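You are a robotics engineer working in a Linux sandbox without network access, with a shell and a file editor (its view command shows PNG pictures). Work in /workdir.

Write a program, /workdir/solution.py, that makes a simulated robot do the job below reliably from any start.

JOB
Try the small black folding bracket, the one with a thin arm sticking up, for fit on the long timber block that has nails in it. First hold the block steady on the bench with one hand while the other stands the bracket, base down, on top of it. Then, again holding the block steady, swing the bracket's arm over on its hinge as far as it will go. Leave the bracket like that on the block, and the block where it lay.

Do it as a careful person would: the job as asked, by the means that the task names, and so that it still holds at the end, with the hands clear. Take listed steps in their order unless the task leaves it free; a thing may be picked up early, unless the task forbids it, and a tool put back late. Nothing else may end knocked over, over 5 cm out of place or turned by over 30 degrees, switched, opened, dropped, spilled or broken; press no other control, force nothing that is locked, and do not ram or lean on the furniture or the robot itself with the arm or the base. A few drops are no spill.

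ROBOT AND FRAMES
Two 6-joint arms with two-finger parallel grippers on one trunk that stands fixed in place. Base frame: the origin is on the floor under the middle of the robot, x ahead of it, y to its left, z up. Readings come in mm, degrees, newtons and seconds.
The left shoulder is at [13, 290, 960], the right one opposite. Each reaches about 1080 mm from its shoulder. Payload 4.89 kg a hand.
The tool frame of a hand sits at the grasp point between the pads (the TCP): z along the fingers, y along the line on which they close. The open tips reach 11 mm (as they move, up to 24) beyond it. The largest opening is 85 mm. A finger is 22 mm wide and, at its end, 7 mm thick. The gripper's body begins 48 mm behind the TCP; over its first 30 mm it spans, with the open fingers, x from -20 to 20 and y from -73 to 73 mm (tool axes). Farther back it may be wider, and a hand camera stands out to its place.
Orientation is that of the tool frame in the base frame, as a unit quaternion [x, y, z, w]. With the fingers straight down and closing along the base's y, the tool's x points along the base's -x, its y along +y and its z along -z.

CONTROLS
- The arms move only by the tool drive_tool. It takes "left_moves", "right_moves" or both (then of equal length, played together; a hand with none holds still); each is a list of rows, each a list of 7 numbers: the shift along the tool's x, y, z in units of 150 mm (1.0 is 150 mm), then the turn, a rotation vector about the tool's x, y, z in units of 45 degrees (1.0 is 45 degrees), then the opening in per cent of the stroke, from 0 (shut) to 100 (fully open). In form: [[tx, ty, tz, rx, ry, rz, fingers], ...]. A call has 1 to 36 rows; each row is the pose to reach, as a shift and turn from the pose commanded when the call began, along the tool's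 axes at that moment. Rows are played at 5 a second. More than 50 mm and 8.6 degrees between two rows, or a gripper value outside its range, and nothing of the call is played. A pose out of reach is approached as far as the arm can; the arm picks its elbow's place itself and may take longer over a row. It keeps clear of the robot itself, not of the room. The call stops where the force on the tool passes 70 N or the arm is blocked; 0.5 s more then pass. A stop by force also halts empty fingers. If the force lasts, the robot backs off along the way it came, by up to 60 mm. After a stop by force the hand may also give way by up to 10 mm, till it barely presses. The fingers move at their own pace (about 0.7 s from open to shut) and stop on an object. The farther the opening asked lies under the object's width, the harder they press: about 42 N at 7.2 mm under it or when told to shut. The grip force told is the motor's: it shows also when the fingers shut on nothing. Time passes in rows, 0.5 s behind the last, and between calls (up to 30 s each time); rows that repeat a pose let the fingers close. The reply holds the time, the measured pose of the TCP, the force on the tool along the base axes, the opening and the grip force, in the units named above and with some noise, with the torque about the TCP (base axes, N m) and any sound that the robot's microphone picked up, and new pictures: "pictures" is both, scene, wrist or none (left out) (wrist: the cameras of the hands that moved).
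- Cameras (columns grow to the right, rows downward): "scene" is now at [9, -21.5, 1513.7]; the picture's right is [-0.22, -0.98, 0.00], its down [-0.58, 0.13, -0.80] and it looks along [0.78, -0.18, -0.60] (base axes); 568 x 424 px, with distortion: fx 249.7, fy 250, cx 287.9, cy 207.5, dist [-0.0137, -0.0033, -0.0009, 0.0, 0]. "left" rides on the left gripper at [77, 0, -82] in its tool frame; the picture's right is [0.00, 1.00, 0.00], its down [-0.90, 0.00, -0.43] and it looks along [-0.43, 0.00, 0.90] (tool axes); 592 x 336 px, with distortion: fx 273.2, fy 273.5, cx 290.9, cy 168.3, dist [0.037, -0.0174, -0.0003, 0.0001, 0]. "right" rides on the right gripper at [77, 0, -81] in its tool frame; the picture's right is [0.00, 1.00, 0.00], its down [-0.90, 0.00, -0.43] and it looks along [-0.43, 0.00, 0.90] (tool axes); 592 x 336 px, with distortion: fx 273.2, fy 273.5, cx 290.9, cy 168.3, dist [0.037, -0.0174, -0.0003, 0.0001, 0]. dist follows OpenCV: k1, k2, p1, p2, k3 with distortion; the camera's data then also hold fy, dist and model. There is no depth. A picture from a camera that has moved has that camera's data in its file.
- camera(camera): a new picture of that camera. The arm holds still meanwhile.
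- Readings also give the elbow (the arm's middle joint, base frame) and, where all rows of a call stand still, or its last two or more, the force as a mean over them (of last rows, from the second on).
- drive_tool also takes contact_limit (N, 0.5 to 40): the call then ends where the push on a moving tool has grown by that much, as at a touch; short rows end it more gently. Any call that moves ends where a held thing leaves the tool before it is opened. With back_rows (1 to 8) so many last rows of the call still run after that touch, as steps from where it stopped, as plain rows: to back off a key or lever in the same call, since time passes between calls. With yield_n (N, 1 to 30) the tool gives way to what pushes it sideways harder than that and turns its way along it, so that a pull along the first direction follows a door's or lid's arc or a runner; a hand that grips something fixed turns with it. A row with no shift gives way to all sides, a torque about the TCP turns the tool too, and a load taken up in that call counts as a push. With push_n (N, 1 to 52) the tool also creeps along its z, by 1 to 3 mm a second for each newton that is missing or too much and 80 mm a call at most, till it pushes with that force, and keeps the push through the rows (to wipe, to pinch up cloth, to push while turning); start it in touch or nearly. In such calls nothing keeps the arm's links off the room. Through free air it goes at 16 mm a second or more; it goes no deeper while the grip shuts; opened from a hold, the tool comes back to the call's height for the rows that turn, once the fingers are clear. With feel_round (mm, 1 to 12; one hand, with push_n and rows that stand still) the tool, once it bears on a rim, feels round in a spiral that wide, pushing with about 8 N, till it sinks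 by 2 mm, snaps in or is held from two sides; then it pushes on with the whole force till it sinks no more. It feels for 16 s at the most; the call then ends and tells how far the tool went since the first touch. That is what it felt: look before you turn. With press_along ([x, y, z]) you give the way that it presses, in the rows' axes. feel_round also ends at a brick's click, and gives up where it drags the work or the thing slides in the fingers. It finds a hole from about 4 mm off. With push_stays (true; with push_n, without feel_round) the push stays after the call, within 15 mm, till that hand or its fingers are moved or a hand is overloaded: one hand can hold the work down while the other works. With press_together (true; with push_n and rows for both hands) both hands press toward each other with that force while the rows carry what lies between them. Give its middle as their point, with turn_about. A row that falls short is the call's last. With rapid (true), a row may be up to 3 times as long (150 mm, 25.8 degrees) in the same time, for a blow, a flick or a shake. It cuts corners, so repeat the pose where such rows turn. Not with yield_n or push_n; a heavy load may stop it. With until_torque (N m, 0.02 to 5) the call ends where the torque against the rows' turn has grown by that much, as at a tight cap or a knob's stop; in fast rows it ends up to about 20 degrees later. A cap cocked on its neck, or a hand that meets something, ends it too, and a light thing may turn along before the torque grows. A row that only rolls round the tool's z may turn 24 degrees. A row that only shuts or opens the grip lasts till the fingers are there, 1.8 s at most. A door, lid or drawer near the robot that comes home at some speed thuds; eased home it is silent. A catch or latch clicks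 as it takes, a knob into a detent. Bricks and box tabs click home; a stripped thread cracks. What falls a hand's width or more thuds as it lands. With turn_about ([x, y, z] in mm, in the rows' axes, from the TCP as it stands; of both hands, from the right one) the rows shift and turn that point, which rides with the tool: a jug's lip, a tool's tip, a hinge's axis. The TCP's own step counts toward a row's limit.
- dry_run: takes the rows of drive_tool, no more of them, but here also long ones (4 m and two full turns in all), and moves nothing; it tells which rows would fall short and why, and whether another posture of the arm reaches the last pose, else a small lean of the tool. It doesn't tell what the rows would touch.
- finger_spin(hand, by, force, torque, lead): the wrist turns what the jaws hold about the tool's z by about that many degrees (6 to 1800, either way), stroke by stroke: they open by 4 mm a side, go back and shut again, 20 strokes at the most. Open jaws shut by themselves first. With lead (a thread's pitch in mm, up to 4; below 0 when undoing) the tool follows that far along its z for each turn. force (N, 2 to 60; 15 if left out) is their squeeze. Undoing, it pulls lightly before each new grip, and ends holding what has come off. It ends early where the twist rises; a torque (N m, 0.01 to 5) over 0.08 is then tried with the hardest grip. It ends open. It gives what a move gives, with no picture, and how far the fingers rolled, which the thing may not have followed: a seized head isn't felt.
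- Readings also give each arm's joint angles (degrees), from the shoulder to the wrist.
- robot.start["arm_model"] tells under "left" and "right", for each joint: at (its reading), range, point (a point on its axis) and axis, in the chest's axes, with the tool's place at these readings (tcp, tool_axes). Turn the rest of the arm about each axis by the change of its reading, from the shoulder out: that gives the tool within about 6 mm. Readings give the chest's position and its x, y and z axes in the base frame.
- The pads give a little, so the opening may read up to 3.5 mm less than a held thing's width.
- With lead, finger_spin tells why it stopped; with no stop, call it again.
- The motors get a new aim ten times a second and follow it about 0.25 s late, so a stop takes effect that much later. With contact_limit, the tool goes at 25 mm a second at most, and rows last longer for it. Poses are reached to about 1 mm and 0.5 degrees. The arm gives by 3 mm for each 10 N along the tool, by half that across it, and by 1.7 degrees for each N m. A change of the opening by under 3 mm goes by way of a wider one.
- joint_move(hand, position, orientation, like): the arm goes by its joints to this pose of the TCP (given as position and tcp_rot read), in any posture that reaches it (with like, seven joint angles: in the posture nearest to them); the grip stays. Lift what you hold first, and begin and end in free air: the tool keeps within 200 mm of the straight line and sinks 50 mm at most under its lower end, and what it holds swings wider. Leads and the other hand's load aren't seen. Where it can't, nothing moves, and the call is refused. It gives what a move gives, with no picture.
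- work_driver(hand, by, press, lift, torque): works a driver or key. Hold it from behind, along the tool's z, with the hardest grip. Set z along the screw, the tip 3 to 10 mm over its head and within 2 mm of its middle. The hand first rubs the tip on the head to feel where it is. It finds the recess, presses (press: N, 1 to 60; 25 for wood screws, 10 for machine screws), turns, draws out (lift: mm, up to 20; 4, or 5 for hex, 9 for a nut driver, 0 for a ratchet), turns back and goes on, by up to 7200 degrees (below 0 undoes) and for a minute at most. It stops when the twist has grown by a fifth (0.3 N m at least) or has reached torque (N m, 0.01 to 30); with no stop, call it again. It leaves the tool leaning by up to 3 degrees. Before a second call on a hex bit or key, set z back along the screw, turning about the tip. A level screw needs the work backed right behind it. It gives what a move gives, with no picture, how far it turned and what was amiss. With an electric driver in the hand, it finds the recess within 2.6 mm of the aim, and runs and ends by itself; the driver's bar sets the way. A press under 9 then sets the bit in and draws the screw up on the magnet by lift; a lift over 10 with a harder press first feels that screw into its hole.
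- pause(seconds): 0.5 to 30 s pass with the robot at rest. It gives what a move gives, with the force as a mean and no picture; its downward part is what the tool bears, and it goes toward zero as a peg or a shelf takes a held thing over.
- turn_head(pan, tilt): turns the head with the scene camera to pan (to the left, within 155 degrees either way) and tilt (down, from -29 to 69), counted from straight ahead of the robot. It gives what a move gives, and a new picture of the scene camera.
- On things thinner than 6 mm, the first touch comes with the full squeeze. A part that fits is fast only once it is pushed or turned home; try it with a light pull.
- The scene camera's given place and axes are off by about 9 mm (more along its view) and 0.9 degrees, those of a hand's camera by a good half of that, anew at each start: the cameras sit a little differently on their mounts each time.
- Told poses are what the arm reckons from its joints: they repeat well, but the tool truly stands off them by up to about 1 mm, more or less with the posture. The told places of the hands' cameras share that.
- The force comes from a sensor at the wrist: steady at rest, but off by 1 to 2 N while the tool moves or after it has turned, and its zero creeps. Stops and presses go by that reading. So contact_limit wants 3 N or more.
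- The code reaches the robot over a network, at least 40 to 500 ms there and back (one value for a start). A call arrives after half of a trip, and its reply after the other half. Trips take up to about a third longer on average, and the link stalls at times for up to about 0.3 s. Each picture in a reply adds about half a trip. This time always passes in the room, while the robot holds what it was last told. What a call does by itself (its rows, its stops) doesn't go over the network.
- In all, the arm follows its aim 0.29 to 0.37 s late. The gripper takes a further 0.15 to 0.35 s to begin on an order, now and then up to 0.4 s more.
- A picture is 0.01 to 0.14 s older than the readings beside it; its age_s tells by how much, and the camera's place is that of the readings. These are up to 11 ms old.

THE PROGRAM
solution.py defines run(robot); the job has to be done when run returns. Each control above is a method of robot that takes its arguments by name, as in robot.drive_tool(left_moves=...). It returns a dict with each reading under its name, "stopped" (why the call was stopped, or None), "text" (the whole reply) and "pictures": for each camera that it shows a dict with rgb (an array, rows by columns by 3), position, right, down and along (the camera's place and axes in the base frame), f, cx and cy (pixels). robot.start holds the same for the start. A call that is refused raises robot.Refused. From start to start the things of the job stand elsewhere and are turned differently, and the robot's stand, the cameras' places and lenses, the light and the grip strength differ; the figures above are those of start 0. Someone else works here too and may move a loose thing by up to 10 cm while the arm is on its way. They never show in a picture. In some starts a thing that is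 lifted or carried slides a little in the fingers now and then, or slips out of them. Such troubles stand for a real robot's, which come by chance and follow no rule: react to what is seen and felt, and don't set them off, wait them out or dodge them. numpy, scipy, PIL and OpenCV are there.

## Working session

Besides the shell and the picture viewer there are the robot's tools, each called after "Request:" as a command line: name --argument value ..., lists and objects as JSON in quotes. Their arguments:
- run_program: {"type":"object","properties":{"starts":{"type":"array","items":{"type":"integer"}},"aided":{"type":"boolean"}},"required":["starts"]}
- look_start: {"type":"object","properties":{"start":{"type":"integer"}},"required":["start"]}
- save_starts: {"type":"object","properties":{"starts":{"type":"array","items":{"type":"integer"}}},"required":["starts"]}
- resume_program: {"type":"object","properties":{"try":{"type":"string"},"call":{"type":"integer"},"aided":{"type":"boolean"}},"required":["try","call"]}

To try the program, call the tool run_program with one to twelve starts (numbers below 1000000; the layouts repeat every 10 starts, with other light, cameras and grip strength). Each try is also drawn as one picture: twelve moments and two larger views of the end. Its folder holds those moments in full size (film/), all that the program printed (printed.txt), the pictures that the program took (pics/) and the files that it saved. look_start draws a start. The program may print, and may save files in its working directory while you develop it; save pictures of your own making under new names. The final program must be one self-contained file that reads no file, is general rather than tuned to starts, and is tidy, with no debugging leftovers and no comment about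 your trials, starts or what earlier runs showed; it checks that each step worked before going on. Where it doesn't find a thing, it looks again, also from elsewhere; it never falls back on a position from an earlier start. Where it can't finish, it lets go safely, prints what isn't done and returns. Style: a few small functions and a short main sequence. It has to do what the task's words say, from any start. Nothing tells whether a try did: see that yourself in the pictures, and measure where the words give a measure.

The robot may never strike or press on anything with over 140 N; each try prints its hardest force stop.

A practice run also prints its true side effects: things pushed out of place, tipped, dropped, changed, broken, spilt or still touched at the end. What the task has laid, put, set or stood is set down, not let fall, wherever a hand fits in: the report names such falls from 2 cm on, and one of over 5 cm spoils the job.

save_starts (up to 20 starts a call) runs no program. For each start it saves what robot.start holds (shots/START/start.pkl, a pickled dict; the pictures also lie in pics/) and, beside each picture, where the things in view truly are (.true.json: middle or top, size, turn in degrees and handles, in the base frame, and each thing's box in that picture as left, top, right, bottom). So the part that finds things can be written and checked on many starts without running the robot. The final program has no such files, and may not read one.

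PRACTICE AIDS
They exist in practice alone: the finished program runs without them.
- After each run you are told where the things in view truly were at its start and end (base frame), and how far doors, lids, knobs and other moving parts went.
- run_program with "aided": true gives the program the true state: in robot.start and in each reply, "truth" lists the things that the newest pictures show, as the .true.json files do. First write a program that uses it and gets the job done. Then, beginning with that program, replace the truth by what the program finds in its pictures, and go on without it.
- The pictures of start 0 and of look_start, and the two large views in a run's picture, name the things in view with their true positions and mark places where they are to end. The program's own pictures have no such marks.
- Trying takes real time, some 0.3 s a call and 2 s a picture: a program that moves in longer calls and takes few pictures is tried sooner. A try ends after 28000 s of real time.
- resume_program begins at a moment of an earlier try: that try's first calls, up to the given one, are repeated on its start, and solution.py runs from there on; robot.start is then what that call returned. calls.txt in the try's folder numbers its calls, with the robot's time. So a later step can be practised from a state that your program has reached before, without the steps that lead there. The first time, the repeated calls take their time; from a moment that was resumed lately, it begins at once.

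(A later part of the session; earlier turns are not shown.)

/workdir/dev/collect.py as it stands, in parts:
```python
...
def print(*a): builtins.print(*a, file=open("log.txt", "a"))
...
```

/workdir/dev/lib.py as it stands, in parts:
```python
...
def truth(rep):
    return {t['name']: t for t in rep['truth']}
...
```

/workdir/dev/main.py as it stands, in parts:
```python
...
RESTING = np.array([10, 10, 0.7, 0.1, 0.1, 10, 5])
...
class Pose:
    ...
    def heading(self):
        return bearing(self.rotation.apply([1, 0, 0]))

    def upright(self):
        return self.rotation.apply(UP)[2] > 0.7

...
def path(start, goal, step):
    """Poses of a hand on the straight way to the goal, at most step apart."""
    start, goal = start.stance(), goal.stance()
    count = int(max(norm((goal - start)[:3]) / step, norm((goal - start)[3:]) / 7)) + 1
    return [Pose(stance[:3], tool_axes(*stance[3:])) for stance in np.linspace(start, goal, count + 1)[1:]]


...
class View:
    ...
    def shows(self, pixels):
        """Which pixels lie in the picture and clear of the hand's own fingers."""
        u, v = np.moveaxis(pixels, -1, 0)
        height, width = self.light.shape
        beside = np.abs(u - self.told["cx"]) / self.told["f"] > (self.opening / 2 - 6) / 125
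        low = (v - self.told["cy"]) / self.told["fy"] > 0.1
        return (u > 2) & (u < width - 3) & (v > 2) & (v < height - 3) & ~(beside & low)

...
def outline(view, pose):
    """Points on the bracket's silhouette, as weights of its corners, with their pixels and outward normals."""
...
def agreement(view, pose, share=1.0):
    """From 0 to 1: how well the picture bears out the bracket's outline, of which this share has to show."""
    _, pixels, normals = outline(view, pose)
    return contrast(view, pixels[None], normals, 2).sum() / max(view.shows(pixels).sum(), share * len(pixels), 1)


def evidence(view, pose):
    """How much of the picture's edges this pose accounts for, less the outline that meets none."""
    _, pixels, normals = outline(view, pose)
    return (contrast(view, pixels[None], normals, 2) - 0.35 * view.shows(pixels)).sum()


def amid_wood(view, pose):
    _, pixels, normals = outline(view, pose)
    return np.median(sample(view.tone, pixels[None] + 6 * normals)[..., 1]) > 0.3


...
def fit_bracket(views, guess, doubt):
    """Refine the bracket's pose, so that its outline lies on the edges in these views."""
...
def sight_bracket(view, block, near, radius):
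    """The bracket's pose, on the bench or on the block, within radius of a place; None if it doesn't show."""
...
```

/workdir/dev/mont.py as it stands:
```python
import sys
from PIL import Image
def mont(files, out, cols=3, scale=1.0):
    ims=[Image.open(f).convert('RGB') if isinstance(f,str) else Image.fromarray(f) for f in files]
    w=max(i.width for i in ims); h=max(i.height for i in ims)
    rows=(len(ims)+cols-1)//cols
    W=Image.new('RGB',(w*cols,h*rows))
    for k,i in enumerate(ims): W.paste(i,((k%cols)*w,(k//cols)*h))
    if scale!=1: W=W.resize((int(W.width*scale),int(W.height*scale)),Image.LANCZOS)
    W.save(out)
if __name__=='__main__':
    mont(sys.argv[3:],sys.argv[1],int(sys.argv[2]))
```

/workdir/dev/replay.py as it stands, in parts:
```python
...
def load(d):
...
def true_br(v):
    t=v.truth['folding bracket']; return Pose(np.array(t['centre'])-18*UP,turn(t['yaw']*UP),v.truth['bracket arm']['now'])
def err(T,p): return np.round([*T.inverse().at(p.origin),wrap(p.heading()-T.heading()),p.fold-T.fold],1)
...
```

```bash
cd /workdir; sed -n 331,600p dev/main.py
```

```text
    return weights[good], pixels[good], normals[good]


def fit_bracket(views, guess, doubt):
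    """Refine the bracket's pose, so that its outline lies on the edges in these views."""
    axes = turn(guess.heading() * UP)

    def moved(p):
        shift, twist = axes.apply((p * doubt)[:6].reshape(2, 3))
        return Pose(guess.origin + shift, turn(twist) * guess.rotation, guess.fold + p[6] * doubt[6])

    def errors(p, matches):
        corners = np.concatenate(bracket_corners(moved(p)))
        misses = np.concatenate([((weights @ view.project(corners) - pixels) * normals).sum(1)
                                 for view, (weights, pixels, normals) in zip(views, matches)])
        return np.concatenate([0.5 * np.sign(misses) * np.sqrt(np.log1p(misses ** 2 / 0.5)), p])

    p = np.zeros(7)
    for reach in (10, 7, 4, 2.5):
        p = least_squares(errors, p, args=([edges(view, moved(p), reach) for view in views],), max_nfev=8).x
    return moved(p)


def confirm_bracket(views, guess):
    """The bracket's pose, refined by these views; None if the last of them doesn't show it there."""
    pose = fit_bracket(views, guess, RESTING)
    return pose if agreement(views[-1], pose, 0.6) > STILL_THERE and norm(pose.origin - guess.origin) < 8 else None


def resting(roll, fold):
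    """The bracket on its base (roll 0) or on a side (roll 90 either way), with its bulk over the origin."""
    return Pose(np.array([0, roll / 3, HALF_WIDTH * bool(roll)]), turn([roll, 0, 0]), fold)


def search_bracket(view, shape, height, near, radius, step=4):
    """The poses in which this resting shape best explains dark blobs at this height, within radius of a place."""
    grid = view.plane(height + 18, step)
    pixels = view.project(grid)
    light = np.log(sample(view.light, pixels) + 10)
    allowed = view.shows(pixels) & (norm((grid - near)[..., :2], axis=-1) < radius)
    shifts = np.mgrid[-40:41:step, -40:41:step, 0:1].reshape(3, -1).T
    trials = []
    for seed in grid[peaks(blur(light, 40 / step) - blur(light, 10 / step), allowed, 13, 8)] - 18 * UP:
        moves = view.project(seed + 30 * UP + shifts) - view.project(seed + 30 * UP)
        gap = max(2, step * view.told["f"] / norm(seed - view.told["position"]))
        for pose in (Pose(seed, turn(heading * UP)) * shape for heading in range(0, 360, 10)):
            _, pixels, normals = outline(view, pose)
            if len(pixels):
                score = contrast(view, pixels + moves[:, None], normals, gap).mean(1)
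                trials.append((score.max(), pose.shifted(shifts[score.argmax()])))
    trials.sort(key=lambda trial: -trial[0])
    return [fit_bracket([view], pose, RESTING) for _, pose in trials[:4]]


def sight_bracket(view, block, near, radius):
    """The bracket's pose, on the bench or on the block, within radius of a place; None if it doesn't show."""
    fits, top = [], block.origin[2]
    surfaces = (top - BLOCK_HEIGHT, near, radius), (top, block.origin, 160)
    for fold, roll, surface in product((0, 15, 30, 50), (0, 90, -90), surfaces):
        fits += [pose for pose in search_bracket(view, resting(roll, fold), *surface)
                 if agreement(view, pose) > LIKELY and amid_wood(view, pose)]
        fits.sort(key=lambda pose: -agreement(view, pose))
        if fits and agreement(view, fits[0]) > CERTAIN:
            break
    rivals = [pose for pose in fits if norm(view.project(pose.origin) - view.project(fits[0].origin)) < 40]
    return max(rivals, key=lambda pose: evidence(view, pose), default=None)


# ---------------------------------------------------------------- moving

class Hand:
    """One arm with its gripper and camera; readings is shared by both hands and kept up to date."""

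    def __init__(self, robot, side, readings):
        self.robot, self.side, self.readings = robot, side, readings
        self.shoulder = np.array([13, 290 if side == "left" else -290, 960])
        self.opening, self.mount, self.held, self.misses = 100, np.zeros(6), None, 0

    def read(self, name):
        return np.array(self.readings[f"{self.side}_{name}"])

    def tool(self):
        return Pose(self.read("position"), Rotation.from_quat(self.read("tcp_rot")))

    def holds(self):
        return self.opening == 0 and self.read("gripper_width") > 4

    def nearest_heading(self, place, heading, period):
        """Of the headings that differ from this one by periods, the one in which the arm best reaches a place."""
        outward = bearing(place - self.shoulder)
        return outward + wrap(heading - outward, period)

    def rows(self, poses):
        steps = [self.tool().inverse() * pose for pose in poses]
        rows = [[*step.origin / 150, *step.rotation.as_rotvec(degrees=True) / 45, self.opening] for step in steps]
        return {f"{self.side}_moves": np.array(rows).tolist()}

    def reaches(self, *poses):
        """Whether the arm reaches these poses with a little to spare."""
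        farther = [pose.shifted(15 * unit(bearing(pose.origin - self.shoulder))) for pose in poses]
        return "fall short" not in self.robot.dry_run(**self.rows(farther))["text"]

    def follow(self, poses, **options):
        """Drive through the poses; returns why it was stopped, if it was."""
        self.readings.update(self.robot.drive_tool(**self.rows(poses), **options))
        return self.readings["stopped"]

    def move(self, goal, step=40, **options):
        """Drive straight to a pose, in rows of at most step; returns why it was stopped, if it was."""
        for _ in range(TRIES):
            poses = path(self.tool(), goal, step)
            stopped = self.follow(poses[:24], **options)
            if stopped or len(poses) <= 24:
                break
        return stopped

    def shift(self, offset, **options):
        return self.move(self.tool().shifted(offset), **options)

    def grip(self, opening):
        self.opening = opening
        self.follow([self.tool()] * 4)

    def view(self):
        picture = self.robot.camera(camera=self.side)["pictures"][self.side]
        return View(picture, self.read("gripper_width"), self.mount)

    def look_from(self, pose):
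        self.opening = 100
        self.move(pose)
        return self.view()

    def look_at(self, place, heading, lean, distance):
        axes = tool_axes(heading, lean)
        return self.look_from(Pose(place - axes.apply(CAMERA + distance * CAMERA_AXIS), axes))


# ---------------------------------------------------------------- holding the block

def facing(block):
    """The heading that looks squarely at the block's long side from the robot."""
    return wrap(block.heading() - 90, 180)


def find_block(hand):
    for lookout in LOOKOUTS[hand.side]:
        if sighting := sight_block(hand.look_from(aim(*lookout)), BENCH + BLOCK_HEIGHT):
            return sighting[0]
    return None


def measure_block(hand, block, top, top_doubt):
    """Look at the block from several sides; this also corrects the mount of the hand's camera."""
    ahead = facing(block)
    views = [hand.look_at(block.origin + left * unit(ahead + 90), ahead + swing, lean, distance)
             for left, swing, lean, distance in BLOCK_VIEWS[hand.side]]
    return fit_block(views, top, top_doubt)


def press_pose(block):
    """The shut fingertips on the block's left end, in front of the nails, leaning away from the other hand."""
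    heading, lean = facing(block) - 60, 20
    place = block.origin + turn(facing(block) * UP).apply([-20, 127, 0])
    return aim(place - tool_axes(heading, lean).apply([TIP_HALF_WIDTH, 0, 0]), heading, lean, TIP_REACH)


def press(hand):
    """Press straight down with a push that stays; tells whether the hand then bears on something."""
    down = hand.tool().rotation.inv().apply(-UP).tolist()
    hand.follow([hand.tool()] * 10, push_n=15, press_along=down, push_stays=True)
    return hand.read("ft_force")[2] > 8


def press_on_block(hand, block):
    """Bring the shut fingertips down on the block and press; returns the height of its top, or None."""
    hand.opening = 0
    hand.move(press_pose(block).shifted(60 * UP))
    touched = hand.shift(-70 * UP, step=4, contact_limit=5)
    higher = (hand.tool().origin - press_pose(block).origin)[2]
    return block.origin[2] + higher if touched and abs(higher) < 7 and press(hand) else None


def hold_block(left, right):
    """Hold the block down with the left hand; returns the block's pose as the right hand sees it."""
    for _ in range(TRIES):
        right.move(aim(*LOOKOUTS["right"][0]))
        block = find_block(left)
        block = block and measure_block(left, block, BENCH + BLOCK_HEIGHT, 4)
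        top = block and press_on_block(left, block)
        block = top and measure_block(right, block, top, 0.7)
        if block and norm(left.tool().origin - press_pose(block).origin) < 15:
            return block
        print("The block is not where it was expected; looking again.")
        withdraw(left, right)
    raise NotDone("the block could not be found and held, so the bracket is neither on it nor folded")


def keep_holding(left):
    if left.read("ft_force")[2] < 8 and not press(left):
        raise NotDone("the hold on the block was lost before the bracket was on it and folded")


# ---------------------------------------------------------------- finding and gripping the bracket

def close_view(hand, bracket, swing=0):
    """A picture from the bracket's nearest diagonal, or from so much farther round."""
    middle = bracket.at(30 * UP)
    return hand.look_at(middle, hand.nearest_heading(middle, bracket.heading() + 45, 90) + swing, 20, 300)


def find_bracket(hand, block, expected=None):
    """Look where the bracket is expected, else search the bench and the block; returns its pose and a close view."""
    if expected:
        view = close_view(hand, expected)
        fits = [fit_bracket([view], replace(expected, fold=fold), RESTING) for fold in np.linspace(0, FULL_FOLD, 6)]
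        bracket = max(fits, key=lambda fit: evidence(view, fit))
        if agreement(view, bracket) > LIKELY:
            return bracket, view
    first, *others = LOOKOUTS[hand.side]
    behind_block = block.origin + turn(facing(block) * UP).apply([70, -190, 240]), facing(block) + 90, 10
    for lookout in (first, behind_block, *others):
        if guess := sight_bracket(hand.look_from(aim(*lookout)), block, hand.shoulder, 1000):
            for swing in (0, 90):
                view = close_view(hand, guess, swing)
                if bracket := sight_bracket(view, block, guess.origin, 150):
                    return bracket, view
    raise NotDone("the bracket is not to be seen, so it is neither on the block nor folded")


def let_go(hand):
    hand.grip(HALF_OPEN)
    hand.shift(hand.tool().rotation.apply(-75 * UP))


def pick(hand, bracket, side_view, grasp):
    """Take the bracket with this grasp, looking on the way that it is still there; tells whether it is held."""
    hand.opening = HALF_OPEN
    hand.move(grasp.shifted(grasp.rotation.apply(-75 * UP)))
    if closer := confirm_bracket([side_view, hand.view()], bracket):
        blocked = hand.move(closer * bracket.inverse() * grasp, step=10, contact_limit=6)
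        if not blocked and confirm_bracket([hand.view()], closer):
            hand.grip(0)
            hand.held = hand.tool().inverse() * closer
    hand.misses = 0 if hand.holds() else hand.misses + 1
    if hand.misses:
        print("The bracket was not gripped; looking again.")
        let_go(hand)
    return hand.holds()


def set_down(hand):
    """Lower what the hand holds until it bears, and let go."""
    if hand.holds():
        hand.shift(-260 * UP, step=4, contact_limit=5)
    let_go(hand)


# ---------------------------------------------------------------- righting a fallen bracket

def arm_heading(bracket):
    return bearing(bracket.on_arm(ARM_TIP) - bracket.on_arm(ARM_GRIP))


def clearance(grasp, block):
    """How far the half open fingers stay from the block, its nails and its dowel."""
    fingers = (block.inverse() * grasp).at(FINGERS)
    return min(norm(np.maximum(np.abs(fingers - middle) - half, 0), axis=1).min() for middle, half in BOXES)


def clear_grasps(hand, block, places, heading):
```

```bash
cd /workdir; sed -n 601,900p dev/main.py
```

```text
    """The grasps on these places of the lying bracket that are clear of the block and in reach."""
    for lean, place in product((0, 20, -20, 40), places):
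        grasp = aim(place, hand.nearest_heading(place, heading, 180), lean, 13)
        if clearance(grasp, block) > 2 and hand.reaches(grasp, grasp.at_height(BENCH + 160)):
            yield grasp


def fetch(hand, bracket, view, grasp, goal, lift):
    """Lift the lying bracket and lay it at the goal."""
    hand.move(grasp.shifted(150 * UP))
    if pick(hand, bracket, view, grasp):
        for pose in (bracket, goal):
            if hand.holds():
                hand.move(pose.at_height(goal.origin[2] + lift) * hand.held.inverse(), step=25)
        set_down(hand)


def drag(hand, bracket, view, grasp, heading):
    """Slide the lying bracket some way along this heading."""
    hand.move(grasp.shifted(150 * UP))
    if pick(hand, bracket, view, grasp):
        hand.shift(120 * unit(heading), step=5, contact_limit=10)
        let_go(hand)


def tip_up(hand, bracket, view):
    """Take the lying bracket by its arm and turn it upright, about the edge of its base that is on the bench."""
    if pick(hand, bracket, view, aim(bracket.on_arm(ARM_GRIP), arm_heading(bracket), -45, 16)):
        start = hand.tool()
        bracket = start * hand.held
        edge, axis = bracket.origin - HALF_WIDTH * UP, np.cross(bracket.rotation.apply(UP), UP)
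        hand.follow([Pose(edge, turn(angle * axis)) * start.shifted(-edge) for angle in range(5, 91, 5)],
                    contact_limit=15)
        let_go(hand)


def right_bracket(hand, bracket, view, block):
    """Tip the bracket up if there is room for the hand to swing; else get it to where there is, right of the block."""
    print("The bracket lies on its side.")
    room, swing = block.origin - [0, 400, BLOCK_HEIGHT - HALF_WIDTH], wrap(-80 - arm_heading(bracket))
    by_base = clear_grasps(hand, block, bracket.at(BASE_GRIPS), bracket.heading())
    by_arm = clear_grasps(hand, block, [bracket.on_arm(ARM_GRIP)], arm_heading(bracket))
    if norm(bracket.origin - room) < 60 and abs(swing) < 30:
        tip_up(hand, bracket, view)
    elif grasp := next(islice(by_base, hand.misses, None), None):
        lift = 25 if bracket.origin[1] < block.origin[1] - 240 else 130
        fetch(hand, bracket, view, grasp, Pose(room, turn(swing * UP) * bracket.rotation), lift)
    elif grasp := next(by_arm, None):
        drag(hand, bracket, view, grasp, bearing(room - bracket.origin))
    else:
        raise NotDone("the bracket cannot be gripped where it lies, so it is neither on the block nor folded")


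# ---------------------------------------------------------------- standing the bracket on the block

def place_on_block(hand, block, bracket):
    """The pose for the bracket: across the nearer clear spot at 45 degrees, where all of its base bears."""
    spot = min(block.at(CLEAR_SPOTS), key=lambda place: place[1])
    swing = facing(block) + 45 - hand.nearest_heading(bracket.origin, bracket.heading(), 180)
    rotation = turn((bracket.heading() + swing) * UP)
    return Pose(spot - rotation.apply(BASE_MIDDLE), rotation)


def carrying_grasp(hand, bracket, place):
    """The grasp on the arm's faces that has the least lean with which the hand also reaches the place."""
    grip = bracket.on_arm(ARM_GRIP)
    grip[2] = max(grip[2], bracket.origin[2] + 57)
    for lean in range(25, 56, 10):
        grasp = aim(grip, hand.nearest_heading(bracket.origin, bracket.heading(), 180), lean, 5)
        lifted = [pose.at_height(place.origin[2] + 60) * bracket.inverse() * grasp for pose in (bracket, place)]
        if hand.reaches(grasp, *lifted):
            break
    return grasp


def bring(hand, pose, step, **options):
    """Bring the held bracket to a pose, making up for slides in the fingers; tells whether it was stopped."""
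    for _ in range(3):
        stopped = hand.move(pose * hand.held.inverse(), step, **options)
        if not hand.holds():
            return True
        expected, view = hand.tool() * hand.held, hand.view()
        fits = [fit_bracket([view], expected.shifted(-slide * UP), IN_HAND) for slide in range(0, 49, 12)]
        seen = max(fits, key=lambda fit: agreement(view, fit))
        hand.held = hand.tool().inverse() * seen
        if stopped or norm(seen.origin - pose.origin) < 5:
            break
    return bool(stopped)


def carry(hand, place):
    """Carry the bracket over its place, lower it until it bears, and let go; tells whether it was so set down."""
    top = place.origin[2]
    for pose in (hand.tool() * hand.held, place):
        if hand.holds():
            bring(hand, pose.at_height(top + 60), 25)
    for height, step in [(12, 5)] + [(-15, 2)] * TRIES:
        touched = hand.holds() and bring(hand, place.at_height(top + height), step, contact_limit=5)
        if touched and (hand.tool() * hand.held).origin[2] < top + 7:
            break
    kept = hand.holds()
    if not kept:
        print("The bracket slipped out of the fingers.")
    let_go(hand)
    return kept


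def stands_on_block(bracket, block):
    along, across, height = block.inverse().at(bracket.at(BASE_MIDDLE))
    return bracket.upright() and abs(along) < 110 and abs(across) < 18 and abs(height) < 4


def stand_bracket(left, right, block):
    """Stand the bracket on the block, taking it up again after any mishap; returns its pose there."""
    placed = None
    for _ in range(PICKS):
        bracket, view = find_bracket(right, block, placed)
        if placed and stands_on_block(bracket, block):
            return bracket
        keep_holding(left)
        placed = None
        if bracket.upright():
            place = place_on_block(right, block, bracket)
            if pick(right, bracket, view, carrying_grasp(right, bracket, place)) and carry(right, place):
                placed = place
        else:
            right_bracket(right, bracket, view, block)
    raise NotDone("the bracket does not stand on the block and is not folded")


# ---------------------------------------------------------------- folding the arm

def push_pose(bracket, heading, lean, fold):
    """The pose in which the lower edge of the shut fingertips meets the arm's back at this fold."""
    low, high = replace(bracket, fold=fold).on_arm(BACK_EDGE)
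    across = tool_axes(heading, lean).apply([1, 0, 0])
    across *= np.sign(across @ (high - low))
    back = np.cross(high - low, bracket.rotation.apply([0, 1, 0]))
    tip = high - TIP_HALF_WIDTH * across if across @ back < 0 else low + TIP_HALF_WIDTH * across
    return aim(tip, heading, lean, TIP_REACH)


def push_arm_over(hand, bracket):
    """Push the arm round its hinge with the shut fingertips; tells whether its stop was felt at the end of the arc."""
    heading = hand.nearest_heading(bracket.origin, bracket.heading(), 180)
    for lean in range(25, 56, 10):
        start, *arc = (push_pose(bracket, heading, lean, fold) for fold in np.linspace(-8, FULL_FOLD - 3, 21))
        above = start.shifted(50 * UP - 10 * unit(bracket.heading()))
        if hand.reaches(above, start, arc[-1]):
            break
    hand.opening = 0
    hand.move(above)
    hand.move(start, step=20)
    felt = hand.follow(arc + [arc[-1].shifted(-down * UP) for down in np.arange(1.5, 13, 1.5)], contact_limit=8)
    short = hand.tool().origin - push_pose(bracket, heading, lean, FULL_FOLD).origin
    hand.shift(80 * UP)
    return bool(felt) and norm(short) < 8


def fold_arm(left, right, bracket, block):
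    """Fold the arm to its stop; tells whether the bracket is then seen so on the block."""
    for _ in range(TRIES):
        keep_holding(left)
        felt = push_arm_over(right, bracket)
        bracket, _ = find_bracket(right, block, bracket)
        if not stands_on_block(bracket, block):
            break
        if felt and bracket.fold > FULL_FOLD - 5:
            return True
        print("The arm is not at its stop yet; pushing again.")
    return False


def withdraw(left, right):
    """Set down whatever is still held, and take both hands clear, the one that holds the block last."""
    if right.holds():
        set_down(right)
    right.shift(max(0, BENCH + 240 - right.tool().origin[2]) * UP)
    right.move(aim(*LOOKOUTS["right"][0]))
    left.shift(max(0, BENCH + 240 - left.tool().origin[2]) * UP)


def run(robot):
    readings = dict(robot.start)
    left, right = Hand(robot, "left", readings), Hand(robot, "right", readings)
    try:
        block = hold_block(left, right)
        for _ in range(2):
            bracket = stand_bracket(left, right, block)
            if fold_arm(left, right, bracket, block):
                break
        else:
            raise NotDone("the bracket is not seen on the block with its arm folded all the way")
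    except (NotDone, robot.Refused) as reason:
        print("Not done:", reason)
    withdraw(left, right)
```

```bash
cd /workdir; cat dev/show.py; cat dev/replay.py; cat dev/dropper.py; cat dev/recorder.py; ls runs | tail -30
```

```text
import pickle,sys,numpy as np
log=pickle.load(open(sys.argv[1]+'/log.pkl','rb')); a=int(sys.argv[2]); b=int(sys.argv[3]) if len(sys.argv)>3 else 999
h=sys.argv[4] if len(sys.argv)>4 else 'right'
for i,(name,opt,rep,where) in enumerate(log):
    if not a<=i<=b: continue
    w='>'.join(where.split('>')[3:])
    if name=='camera':
        T={t['name']:t for t in rep.get('truth',[])}; t=T.get('folding bracket',{})
        print(i,'cam',w,t.get('centre'),t.get('yaw'),t.get('tilt'),T.get('bracket arm',{}).get('now')); continue
    if name=='dry_run': print(i,'dry',rep['text'][:150]); continue
    print(i,rep['t'],w,rep[h+'_position'],rep[h+'_ft_force'],rep[h+'_gripper_width'],rep[h+'_grip_force'],(rep['stopped'] or '')[:90],[l for l in rep['text'].split('\n') if 'sound' in l or 'heard' in l])
"""offline helpers: views + truth from recorded runs"""
import sys,pickle,numpy as np,cv2
sys.path.insert(0,'/workdir/dev')
from main import *
from mont import mont
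def load(d):
    log=pickle.load(open('/workdir/runs/'+d+'/log.pkl','rb')); R=dict(log[0][2]); T={}; out={}; mount=np.zeros(6); cal=[]
    for i,(n,o,r,w) in enumerate(log):
        if n=='drive_tool': R.update(r)
        if n=='camera':
            T={**T,**{t['name']:t for t in r.get('truth',[])}}
            if o['camera']=='right':
                v=View(r['pictures']['right'],R['right_gripper_width'],mount); v.where=w; v.truth=T
                v.tool=Pose(np.array(R['right_position']),Rotation.from_quat(R['right_tcp_rot'])); out[i]=v
                if 'measure_block' in w: cal.append(v); top=1010.0
    block=fit_block(cal[-3:],top,0.7)
    return out,block
def true_br(v):
    t=v.truth['folding bracket']; return Pose(np.array(t['centre'])-18*UP,turn(t['yaw']*UP),v.truth['bracket arm']['now'])
def err(T,p): return np.round([*T.inverse().at(p.origin),wrap(p.heading()-T.heading()),p.fold-T.fold],1)
def draw(v,pose,crop=130,sc=1):
    im=cv2.resize(v.rgb.astype(np.uint8),None,fx=sc,fy=sc,interpolation=cv2.INTER_CUBIC)
    _,px,_=outline(v,pose)
    for q,ok in zip(px,v.shows(px)): cv2.circle(im,tuple(np.round((q+0.5)*sc-0.5).astype(int)),1,(0,255,0) if ok else (255,0,0),-1)
    c=np.clip(px.mean(0),crop,np.array(v.light.shape[::-1])-crop).astype(int)*sc
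    return im[c[1]-crop*sc:c[1]+crop*sc,c[0]-crop*sc:c[0]+crop*sc]


# ---- development only: lose the bracket on the way, once, to practise the recovery
_carry = carry


def carry(hand, place):
    globals()["carry"] = _carry
    rng = np.random.default_rng(int(abs(hand.robot.start["right_position"][0] * 10)) + SEED)
    top = place.origin[2]
    bring(hand, (hand.tool() * hand.held).at_height(top + 60), 25)
    if hand.holds():
        poses = path(hand.tool(), place.at_height(top + 60) * hand.held.inverse(), 25)
        back = rng.integers(0, 6)
        print("harness: dropping", back, "rows before the end of", len(poses))
        hand.follow(poses[:max(1, len(poses) - back)])
    let_go(hand)
    return False


# ---- development only: record all calls
_run = run


class _Recorder:
    def __init__(self, robot):
        self._robot, self.log = robot, [("start", {}, dict(robot.start), "")]

    def __getattr__(self, name):
        thing = getattr(self._robot, name)
        if name in ("start", "Refused"):
            return thing

        def call(**options):
            import traceback
            where = ">".join(f.name for f in traceback.extract_stack()[:-1] if f.filename == run.__code__.co_filename)
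            reply = thing(**options)
            self.log.append((name, options, dict(reply), where))
            return reply
        return call


def run(robot):
    import pickle
    recorder = _Recorder(robot)
    try:
        _run(recorder)
    finally:
        pickle.dump(recorder.log, open("log.pkl", "wb"))
021_start201
021_start202
021_start203
021_start204
021_start205
021_start206
021_start207
021_start208
021_start209
022_start112
022_start115
022_start205
023_start100
023_start101
023_start102
023_start103
023_start105
023_start107
023_start109
023_start110
024_start101
024_start102
024_start103
024_start109
025_start101
025_start103
025_start104
025_start106
025_start108
025_start112
```

```bash
cd /workdir; python3 dev/show.py runs/025_start108 26 70 right | cut -c1-220; cat runs/025_start108/printed.txt
```

```text
26 51.3 pick>move>follow [635.2, -341.6, 1023.7] [0.0, 0.6, 0.0] 42.3 0.0  []
27 cam pick>view [636.0, -355.0, 958.0] -87.0 0 0.0
28 54.1 pick>grip>follow [635.4, -341.7, 1024.0] [0.0, 1.7, -0.1] 8.1 19.3  []
29 56.3 carry>bring>move>follow [635.9, -342.1, 1154.5] [0.1, 0.7, -1.1] 0.0 15.5  ['heard: thud']
30 58.6 carry>let_go>grip>follow [635.6, -341.7, 1154.0] [0.0, 0.5, -0.3] 42.8 0.0  []
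31 60.0 carry>let_go>shift>move>follow [633.2, -309.7, 1221.9] [0.5, 0.8, 0.0] 42.8 0.0  []
32 63.6 find_bracket>look_from>move>follow [561.0, -210.4, 1330.6] [-0.6, -2.3, 0.7] 85.1 0.1  []
33 cam find_bracket>look_from>view [676.0, -358.0, 956.0] -101.0 90 8.4
34 70.9 find_bracket>close_view>look_at>look_from>move>follow [593.7, -423.7, 1115.6] [0.7, -2.4, 1.3] 85.1 0.0  []
35 cam find_bracket>close_view>look_at>look_from>view [676.0, -358.0, 956.0] -101.0 90 8.4
36 dry every row is in reach
37 84.3 right_bracket>fetch>move>follow [664.3, -386.1, 1118.6] [-0.4, -6.0, 2.6] 85.1 0.0  []
38 86.3 right_bracket>fetch>pick>move>follow [665.4, -386.5, 1042.9] [-0.1, -4.2, 3.1] 43.2 0.1  []
39 cam right_bracket>fetch>pick>view [676.0, -358.0, 956.0] -101.0 90 8.4
40 91.1 right_bracket>fetch>pick>move>follow [664.5, -386.0, 968.4] [-1.0, -0.7, -0.3] 43.2 0.0  []
41 cam right_bracket>fetch>pick>view [676.0, -358.0, 956.0] -101.0 90 8.4
42 93.8 right_bracket>fetch>pick>let_go>grip>follow [664.5, -386.0, 968.6] [-1.1, -0.4, -0.5] 43.2 0.0  []
43 95.2 right_bracket>fetch>pick>let_go>shift>move>follow [664.4, -386.3, 1044.0] [-0.7, -0.7, -0.7] 43.2 0.0  []
44 98.5 find_bracket>look_from>move>follow [560.3, -210.5, 1329.7] [0.4, 2.5, -2.5] 85.1 0.0  []
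45 cam find_bracket>look_from>view [676.0, -358.0, 956.0] -101.0 90 8.4
46 125.4 find_bracket>close_view>look_at>look_from>move>follow [593.9, -423.4, 1115.7] [-0.1, 1.7, 0.2] 85.1 0.1  []
47 cam find_bracket>close_view>look_at>look_from>view [676.0, -358.0, 956.0] -101.0 90 8.4
48 dry every row is in reach
49 dry every row is in reach
50 145.0 right_bracket>fetch>move>follow [671.5, -365.5, 1118.3] [-0.9, -0.3, -0.9] 85.1 0.0  []
51 147.0 right_bracket>fetch>pick>move>follow [670.6, -365.2, 1043.4] [-0.6, -0.5, 0.3] 42.8 0.1  []
52 cam right_bracket>fetch>pick>view [676.0, -358.0, 956.0] -101.0 90 8.4
53 151.8 right_bracket>fetch>pick>move>follow [671.3, -365.7, 968.8] [0.3, 0.0, -0.3] 42.8 0.1  []
54 cam right_bracket>fetch>pick>view [676.0, -358.0, 956.0] -101.0 90 8.4
55 154.0 right_bracket>fetch>pick>let_go>grip>follow [671.3, -365.7, 968.7] [0.4, 0.3, -0.6] 42.8 0.0  []
56 155.3 right_bracket>fetch>pick>let_go>shift>move>follow [670.8, -366.2, 1043.4] [-0.5, 0.5, -0.8] 42.8 0.0  []
57 158.7 find_bracket>look_from>move>follow [560.5, -209.0, 1330.0] [0.1, 2.9, -3.4] 85.1 0.1  []
58 cam find_bracket>look_from>view [676.0, -358.0, 956.0] -101.0 90 8.4
59 180.4 find_bracket>close_view>look_at>look_from>move>follow [594.9, -424.0, 1115.5] [0.1, 3.0, -2.2] 85.1 0.1  []
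60 cam find_bracket>close_view>look_at>look_from>view [676.0, -358.0, 956.0] -101.0 90 8.4
61 dry every row is in reach
62 dry every row is in reach
63 dry every row is in reach
64 188.6 right_bracket>fetch>move>follow [660.4, -400.1, 1118.2] [-0.2, 0.2, -0.8] 85.1 0.0  []
65 190.6 right_bracket>fetch>pick>move>follow [659.9, -401.4, 1043.5] [0.0, 1.3, -0.4] 42.8 0.2  []
66 cam right_bracket>fetch>pick>view [676.0, -358.0, 956.0] -101.0 90 8.4
67 195.3 right_bracket>fetch>pick>move>follow [660.8, -400.9, 968.3] [0.1, -1.1, 0.3] 42.8 0.0  []
68 cam right_bracket>fetch>pick>view [676.0, -358.0, 956.0] -101.0 90 8.4
69 197.9 right_bracket>fetch>pick>let_go>grip>follow [660.8, -400.9, 968.5] [0.1, -0.6, 0.6] 42.8 0.1  []
70 199.2 right_bracket>fetch>pick>let_go>shift>move>follow [660.9, -400.2, 1043.3] [-0.1, -1.7, 0.4] 43.2 0.0  []
The bracket lies on its side.
The bracket was not gripped; looking again.
The bracket lies on its side.
The bracket was not gripped; looking again.
The bracket lies on its side.
The bracket was not gripped; looking again.
The bracket lies on its side.
The bracket was not gripped; looking again.
The bracket lies on its side.
The bracket was not gripped; looking again.
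The bracket lies on its side.
The bracket was not gripped; looking again.
The bracket lies on its side.
The bracket was not gripped; looking again.
The bracket lies on its side.
The bracket was not gripped; looking again.
The bracket lies on its side.
The bracket was not gripped; looking again.
The bracket lies on its side.
The bracket lies on its side.
The bracket slipped out of the fingers.
The bracket slipped out of the fingers.
```

```bash
cd /workdir; cat > /tmp/a.py <<'E'
import sys; sys.path.insert(0,'/workdir/dev')
from replay import *
V,block=load('025_start108')
ims=[]
for c,p,g in [(35,39,41),(47,52,54),(60,66,68)]:
    b=sight_bracket(V[c],block,np.array([676,-358,956.]),150)
    cl=fit_bracket([V[c],V[p]],b,RESTING)
    at=fit_bracket([V[g]],cl,RESTING)
    for v,q in ((V[p],cl),(V[g],at),(V[g],cl)):
        _,px,_=outline(v,q)
        print(round(agreement(v,q,0.6),2),round(agreement(v,q,0),2),v.shows(px).sum(),len(px),np.round(q.origin-cl.origin,1),round(q.heading(),1),round(q.fold,1))
    for v,q in ((V[p],cl),(V[g],at)):
        im=v.rgb.astype(np.uint8).copy()
        _,px,_=outline(v,q)
        for a,ok in zip(px,v.shows(px)): cv2.circle(im,tuple(np.round(a).astype(int)),1,(0,255,0) if ok else (255,0,0),-1)
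        ims.append(im)
from PIL import Image
Image.fromarray(np.vstack([np.hstack(ims[i:i+2]) for i in (0,2,4)])).save('/workdir/m0.png')
E
python3 /tmp/a.py
```

```text
0.97 0.97 127 149 [0. 0. 0.] -100.6 8.8
0.31 0.97 29 151 [ 0.8 -0.8  0.1] -100.9 8.8
0.31 0.94 30 151 [0. 0. 0.] -100.6 8.8
0.96 0.96 141 151 [0. 0. 0.] -100.5 8.8
0.44 0.88 46 153 [ 1.6 -0.2  0.2] -102.6 7.2
0.42 0.83 46 153 [0. 0. 0.] -100.5 8.8
0.97 0.97 111 152 [0. 0. 0.] -100.6 8.7
0.27 0.99 25 151 [ 0.7 -0.6 -0. ] -100.5 8.7
0.27 0.99 25 151 [0. 0. 0.] -100.6 8.7
```

View /workdir/m0.png

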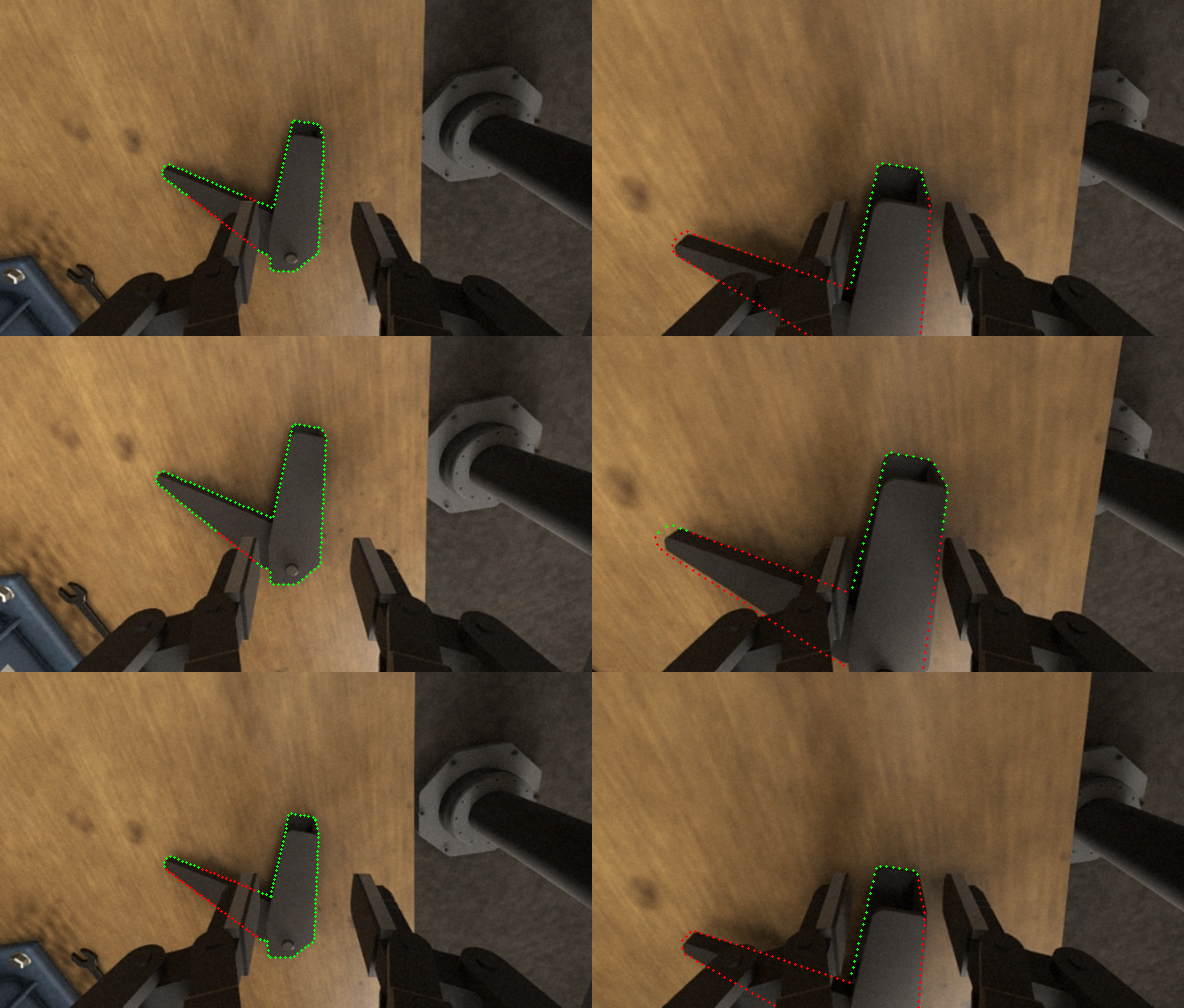

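```bash
cd /workdir; cat dev/moved.py; cat > /tmp/a.py <<'E'
import sys,glob; sys.path.insert(0,'/workdir/dev')
from replay import *
for d in sorted(glob.glob('/workdir/runs/02[45]_*')):
    d=d.split('/')[-1]
    V,block=load(d)
    ks=sorted(V)
    for a,k in zip(ks,ks[1:]):
        v=V[k]
        if v.where.endswith('pick>view') and V[a].where.endswith('pick>view') and k-a==2:
            t=v.truth['folding bracket']
            if t['tilt']>5: continue
            p=fit_bracket([V[a]],true_br(v),RESTING)
            q=fit_bracket([v],p,RESTING)
            _,px,_=outline(v,q);_,px0,_=outline(V[a],p)
            print(d,k,round(float(v.opening)),'pre',round(agreement(V[a],p,0),2),round(V[a].shows(px0).mean(),2),'at',round(agreement(v,q,0),2),round(v.shows(px).mean(),2),round(norm(q.origin-p.origin),1))
E
python3 /tmp/a.py
```

```text
import sys,copy,glob; sys.path.insert(0,'/workdir/dev')
from replay import *
rng=np.random.default_rng(0); R={}
for d in sorted(glob.glob('runs/021*')+glob.glob('runs/022*')+glob.glob('runs/018*')):
    if d.endswith('021_start205'): continue
    V,b=load(d[5:]); ks=list(V)
    for a,p,l in zip(ks,ks[1:],ks[2:]):
        if not('close_view' in V[a].where and V[p].where.endswith('bracket>pick>view') and V[l].where.endswith('bracket>pick>view')): continue
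        side,pre,last=V[a],V[p],V[l]
        if side.truth['folding bracket']['tilt']>5: continue
        p0=fit_bracket([side],true_br(side),RESTING)
        for size in (0,10,20,30,50,80):
            for k in range(1 if size==0 else 3):
                off=size*unit(rng.uniform(0,360)); s=copy.copy(side); s.told=dict(side.told,position=side.told['position']+off)
                q=fit_bracket([s,pre],p0.shifted(off),RESTING); f=fit_bracket([last],q,RESTING)
                R.setdefault(size,[]).append((agreement(pre,q,.6),agreement(last,f,.6),norm(q.origin-p0.origin-off),norm(f.origin-q.origin),bool(confirm_bracket([s,pre],p0.shifted(off)) and confirm_bracket([last],q))))
for k,v in R.items(): v=np.array(v,float); print(k,len(v),np.round(np.percentile(v[:,:4],[0,50,90,100],axis=0).T,2).tolist(),'accepted',v[:,4].sum())
024_start101 27 43 pre 0.96 1.0 at 0.98 0.91 0.2
024_start101 57 42 pre 0.95 1.0 at 0.96 0.78 0.5
024_start102 27 42 pre 0.93 1.0 at 0.96 0.92 0.9
024_start102 40 43 pre 0.92 1.0 at 0.95 0.94 0.5
024_start102 55 43 pre 0.92 1.0 at 0.87 0.95 0.8
024_start103 27 43 pre 0.92 1.0 at 0.98 0.91 0.4
024_start103 56 43 pre 0.82 1.0 at 0.94 0.93 0.3
024_start109 27 42 pre 0.88 1.0 at 0.93 0.94 0.4
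024_start109 42 43 pre 0.87 1.0 at 0.92 0.96 0.4
025_start101 27 42 pre 0.96 1.0 at 0.98 0.92 0.6
025_start103 27 43 pre 0.91 1.0 at 0.99 0.91 0.4
025_start103 71 42 pre 0.95 1.0 at 0.97 0.89 0.2
025_start104 27 43 pre 0.9 1.0 at 0.95 0.96 0.5
025_start104 42 43 pre 0.89 1.0 at 0.88 1.0 0.2
025_start104 55 42 pre 0.87 1.0 at 0.89 0.96 0.9
025_start104 68 43 pre 0.87 1.0 at 0.89 1.0 0.2
025_start104 85 43 pre 0.84 1.0 at 0.91 0.98 0.3
025_start104 147 43 pre 0.91 1.0 at 0.93 0.96 0.8
025_start106 27 43 pre 0.97 1.0 at 0.97 0.88 0.6
025_start108 27 42 pre 0.92 1.0 at 0.94 0.9 1.2
025_start108 221 42 pre 0.96 1.0 at 0.96 0.94 0.5
025_start108 234 42 pre 0.96 1.0 at 0.97 0.92 0.5
025_start108 247 42 pre 0.97 1.0 at 0.96 0.92 0.5
025_start112 27 43 pre 0.93 1.0 at 0.97 0.9 0.5
```

```bash
cd /workdir; python3 dev/show.py runs/025_start106 26 50 right | cut -c1-220; cat runs/025_start106/printed.txt; cat > /tmp/b.py <<'E'
import sys,glob; sys.path.insert(0,'/workdir/dev')
from replay import *
V,block=load('025_start106')
print(block.origin,block.heading())
ims=[]
for k in sorted(V):
    v=V[k]
    if k<33: continue
    T=true_br(v); print(k,v.where[-50:],T.origin,T.heading())
    near,radius=(np.array([13,-290,960]),1000) if 'close' not in v.where else (T.origin,150)
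    b=sight_bracket(v,block,near,radius)
    t=fit_bracket([v],T,RESTING)
    print(' true',round(agreement(v,t),2),round(evidence(v,t),1),amid_wood(v,t),err(T,t))
    if b: print(' got',np.round(b.origin),b.upright(),round(b.heading()),round(b.fold),round(agreement(v,b),2),round(evidence(v,b),1))
    for q in (t,b or t):
        im=v.rgb.astype(np.uint8).copy()
        _,px,_=outline(v,q)
        for a,ok in zip(px,v.shows(px)): cv2.circle(im,tuple(np.round(a).astype(int)),1,(0,255,0) if ok else (255,0,0),-1)
        ims.append(im)
from PIL import Image
Image.fromarray(np.vstack([np.hstack(ims[i:i+2]) for i in range(0,len(ims),2)])).save('/workdir/m1.png')
E
python3 /tmp/b.py
```

```text
26 45.2 pick>move>follow [639.4, -85.4, 1025.0] [0.3, 0.1, 0.5] 43.1 0.1  []
27 cam pick>view [633.0, -78.0, 958.0] 131.0 0 0.0
28 48.4 pick>grip>follow [639.9, -85.5, 1025.5] [-0.5, 0.1, 0.5] 8.1 33.9  []
29 50.5 carry>bring>move>follow [639.0, -85.0, 1153.7] [0.4, -0.1, -2.5] 8.1 33.7  []
30 cam carry>bring>view [633.0, -78.0, 1086.0] 131.0 0 -0.0
31 55.8 carry>follow [681.1, 153.7, 1153.4] [1.4, -0.1, -1.0] 8.1 33.6  []
32 57.9 carry>let_go>grip>follow [680.7, 153.4, 1153.8] [1.4, -0.3, 1.5] 42.3 0.1  []
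33 59.1 carry>let_go>shift>move>follow [660.8, 128.5, 1222.1] [1.3, -0.3, 1.3] 42.3 0.1  []
34 62.2 find_bracket>look_from>move>follow [559.6, -209.7, 1331.3] [0.6, 0.0, 1.2] 85.1 0.1  []
35 cam find_bracket>look_from>view [677.0, 147.0, 1028.0] -129.0 0 4.8
36 95.7 find_bracket>close_view>look_at>look_from>move>follow [562.1, 134.7, 1197.0] [1.3, -0.2, 1.0] 85.1 0.0  []
37 cam find_bracket>close_view>look_at>look_from>view [676.0, 147.0, 1028.0] -129.0 0 5.1
38 127.3 shift>move>follow [562.6, 134.6, 1197.3] [1.1, -0.1, 0.8] 85.1 0.0  []
39 130.3 move>follow [559.5, -210.3, 1328.9] [1.0, -0.1, 1.5] 85.1 0.1  []
40 131.9 shift>move>follow [560.5, -210.2, 1329.0] [1.4, -0.2, 0.9] 85.1 0.0  []
harness: dropping 3 rows before the end of 18
The bracket lies on its side.
Not done: the bracket cannot be gripped where it lies, so it is neither on the block nor folded
[ 665.97665832  222.41342137 1009.97850613] -64.05825468892763
35 run>run>stand_bracket>find_bracket>look_from>view [ 677.  147. 1010.] -129.0
 true 0.93 74.7 True [ 0.1 -1.7 -0.1  0.2 -0.1]
 got [ 676.  148. 1010.] True -129 5 0.93 75.3
37 ket>find_bracket>close_view>look_at>look_from>view [ 676.  147. 1010.] -129.0
 true 0.69 48.1 True [-0.3  1.4  0.  -0.2  0.2]
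 got [740. 117. 956.] False 42 42 0.77 49.2
```

View /workdir/m1.png

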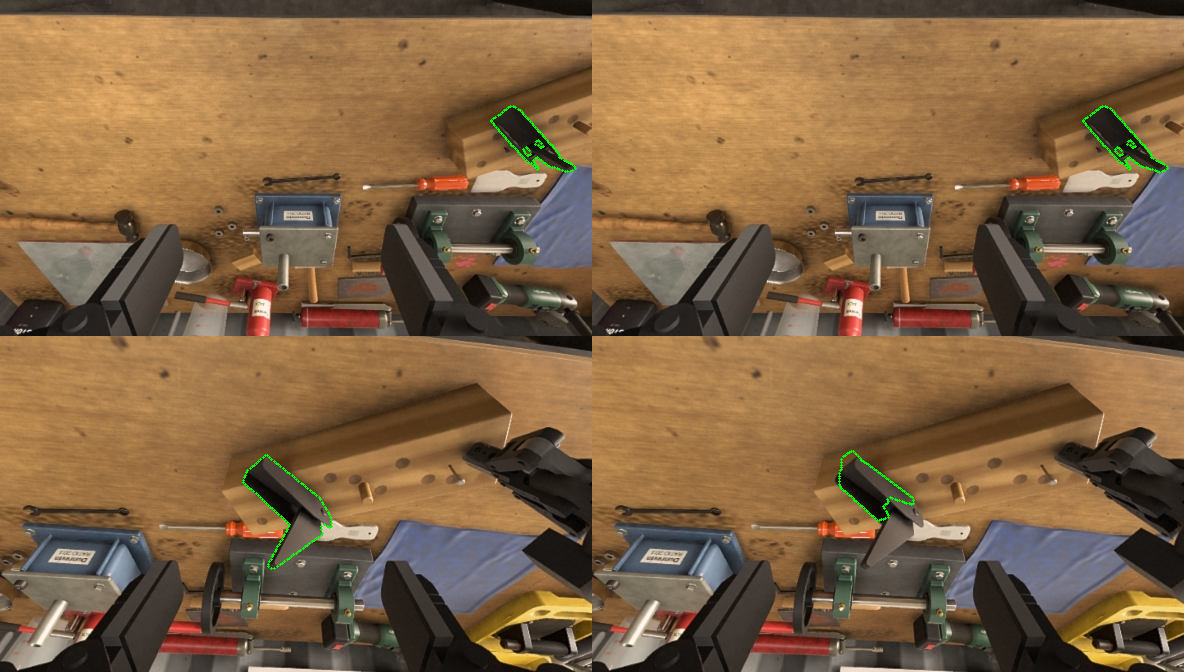

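```bash
cd /workdir; python3 dev/show.py runs/025_start101 30 70 right | cut -c1-260; cat runs/025_start101/printed.txt; python3 - <<'E'
import pickle
log=pickle.load(open('/workdir/runs/025_start101/log.pkl','rb'))
for i,(n,o,r,w) in enumerate(log):
    if n=='dry_run' and i>30: print(i,r['text'])
E
```

```text
30 cam carry>bring>view [807.0, -144.0, 1088.0] -116.0 0 -0.0
31 61.7 carry>follow [746.5, 12.4, 1153.8] [-0.2, 0.8, -3.0] 8.1 24.0  []
32 64.3 carry>let_go>grip>follow [746.3, 11.9, 1154.1] [-0.2, 0.9, -0.5] 42.4 0.1  []
33 66.1 carry>let_go>shift>move>follow [723.0, -10.8, 1222.0] [0.6, 1.3, -0.3] 42.4 0.0  []
34 68.7 find_bracket>look_from>move>follow [560.0, -209.4, 1329.7] [-0.6, 4.1, -2.1] 85.3 0.0  []
35 cam find_bracket>look_from>view [807.0, -57.0, 956.0] -125.0 90 2.2
36 102.1 find_bracket>close_view>look_at>look_from>move>follow [706.8, -85.7, 1116.0] [-0.2, 2.9, -0.5] 85.3 0.1  []
37 cam find_bracket>close_view>look_at>look_from>view [807.0, -57.0, 956.0] -125.0 90 2.2
38 dry right hand would fall short: row 2 (row 2: joint 3 at its end (1 is at the shoulder); short by 110.0 mm and 0.0 degrees; no clear posture reaches the 
39 dry right hand would fall short: row 2 (row 2: joint 3 at its end (1 is at the shoulder); short by 107.0 mm and 0.0 degrees; no clear posture reaches the 
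40 dry right hand would fall short: row 2 (row 2: joint 3 at its end (1 is at the shoulder); short by 122.0 mm and 0.0 degrees; no clear posture reaches the 
41 dry right hand would fall short: row 2 (row 2: joint 3 at its end (1 is at the shoulder); short by 100.0 mm and 0.0 degrees; no clear posture reaches the 
42 136.5 shift>move>follow [707.0, -86.8, 1180.5] [-0.5, 2.9, -1.0] 85.3 0.0  []
43 139.1 move>follow [560.0, -210.1, 1329.4] [-0.4, 3.6, -2.1] 85.3 0.1  []
44 141.1 shift>move>follow [561.0, -209.9, 1329.3] [-0.4, 4.0, -1.6] 85.3 0.0  []
harness: dropping 2 rows before the end of 9
The bracket lies on its side.
Not done: the bracket cannot be gripped where it lies, so it is neither on the block nor folded
38 right hand would fall short: row 2 (row 2: joint 3 at its end (1 is at the shoulder); short by 110.0 mm and 0.0 degrees; no clear posture reaches the last pose from here; it does with the tool turned by [12.0, -28.0, 0.0] degrees about the base axes)
39 right hand would fall short: row 2 (row 2: joint 3 at its end (1 is at the shoulder); short by 107.0 mm and 0.0 degrees; no clear posture reaches the last pose from here; it does with the tool turned by [11.0, -26.0, 10.0] degrees about the base axes)
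40 right hand would fall short: row 2 (row 2: joint 3 at its end (1 is at the shoulder); short by 122.0 mm and 0.0 degrees; no clear posture reaches the last pose from here; it does with the tool turned by [11.0, -26.0, -10.0] degrees about the base axes)
41 right hand would fall short: row 2 (row 2: joint 3 at its end (1 is at the shoulder); short by 100.0 mm and 0.0 degrees; no clear posture reaches the last pose from here; it does with the tool turned by [9.0, -21.0, 19.0] degrees about the base axes)
```

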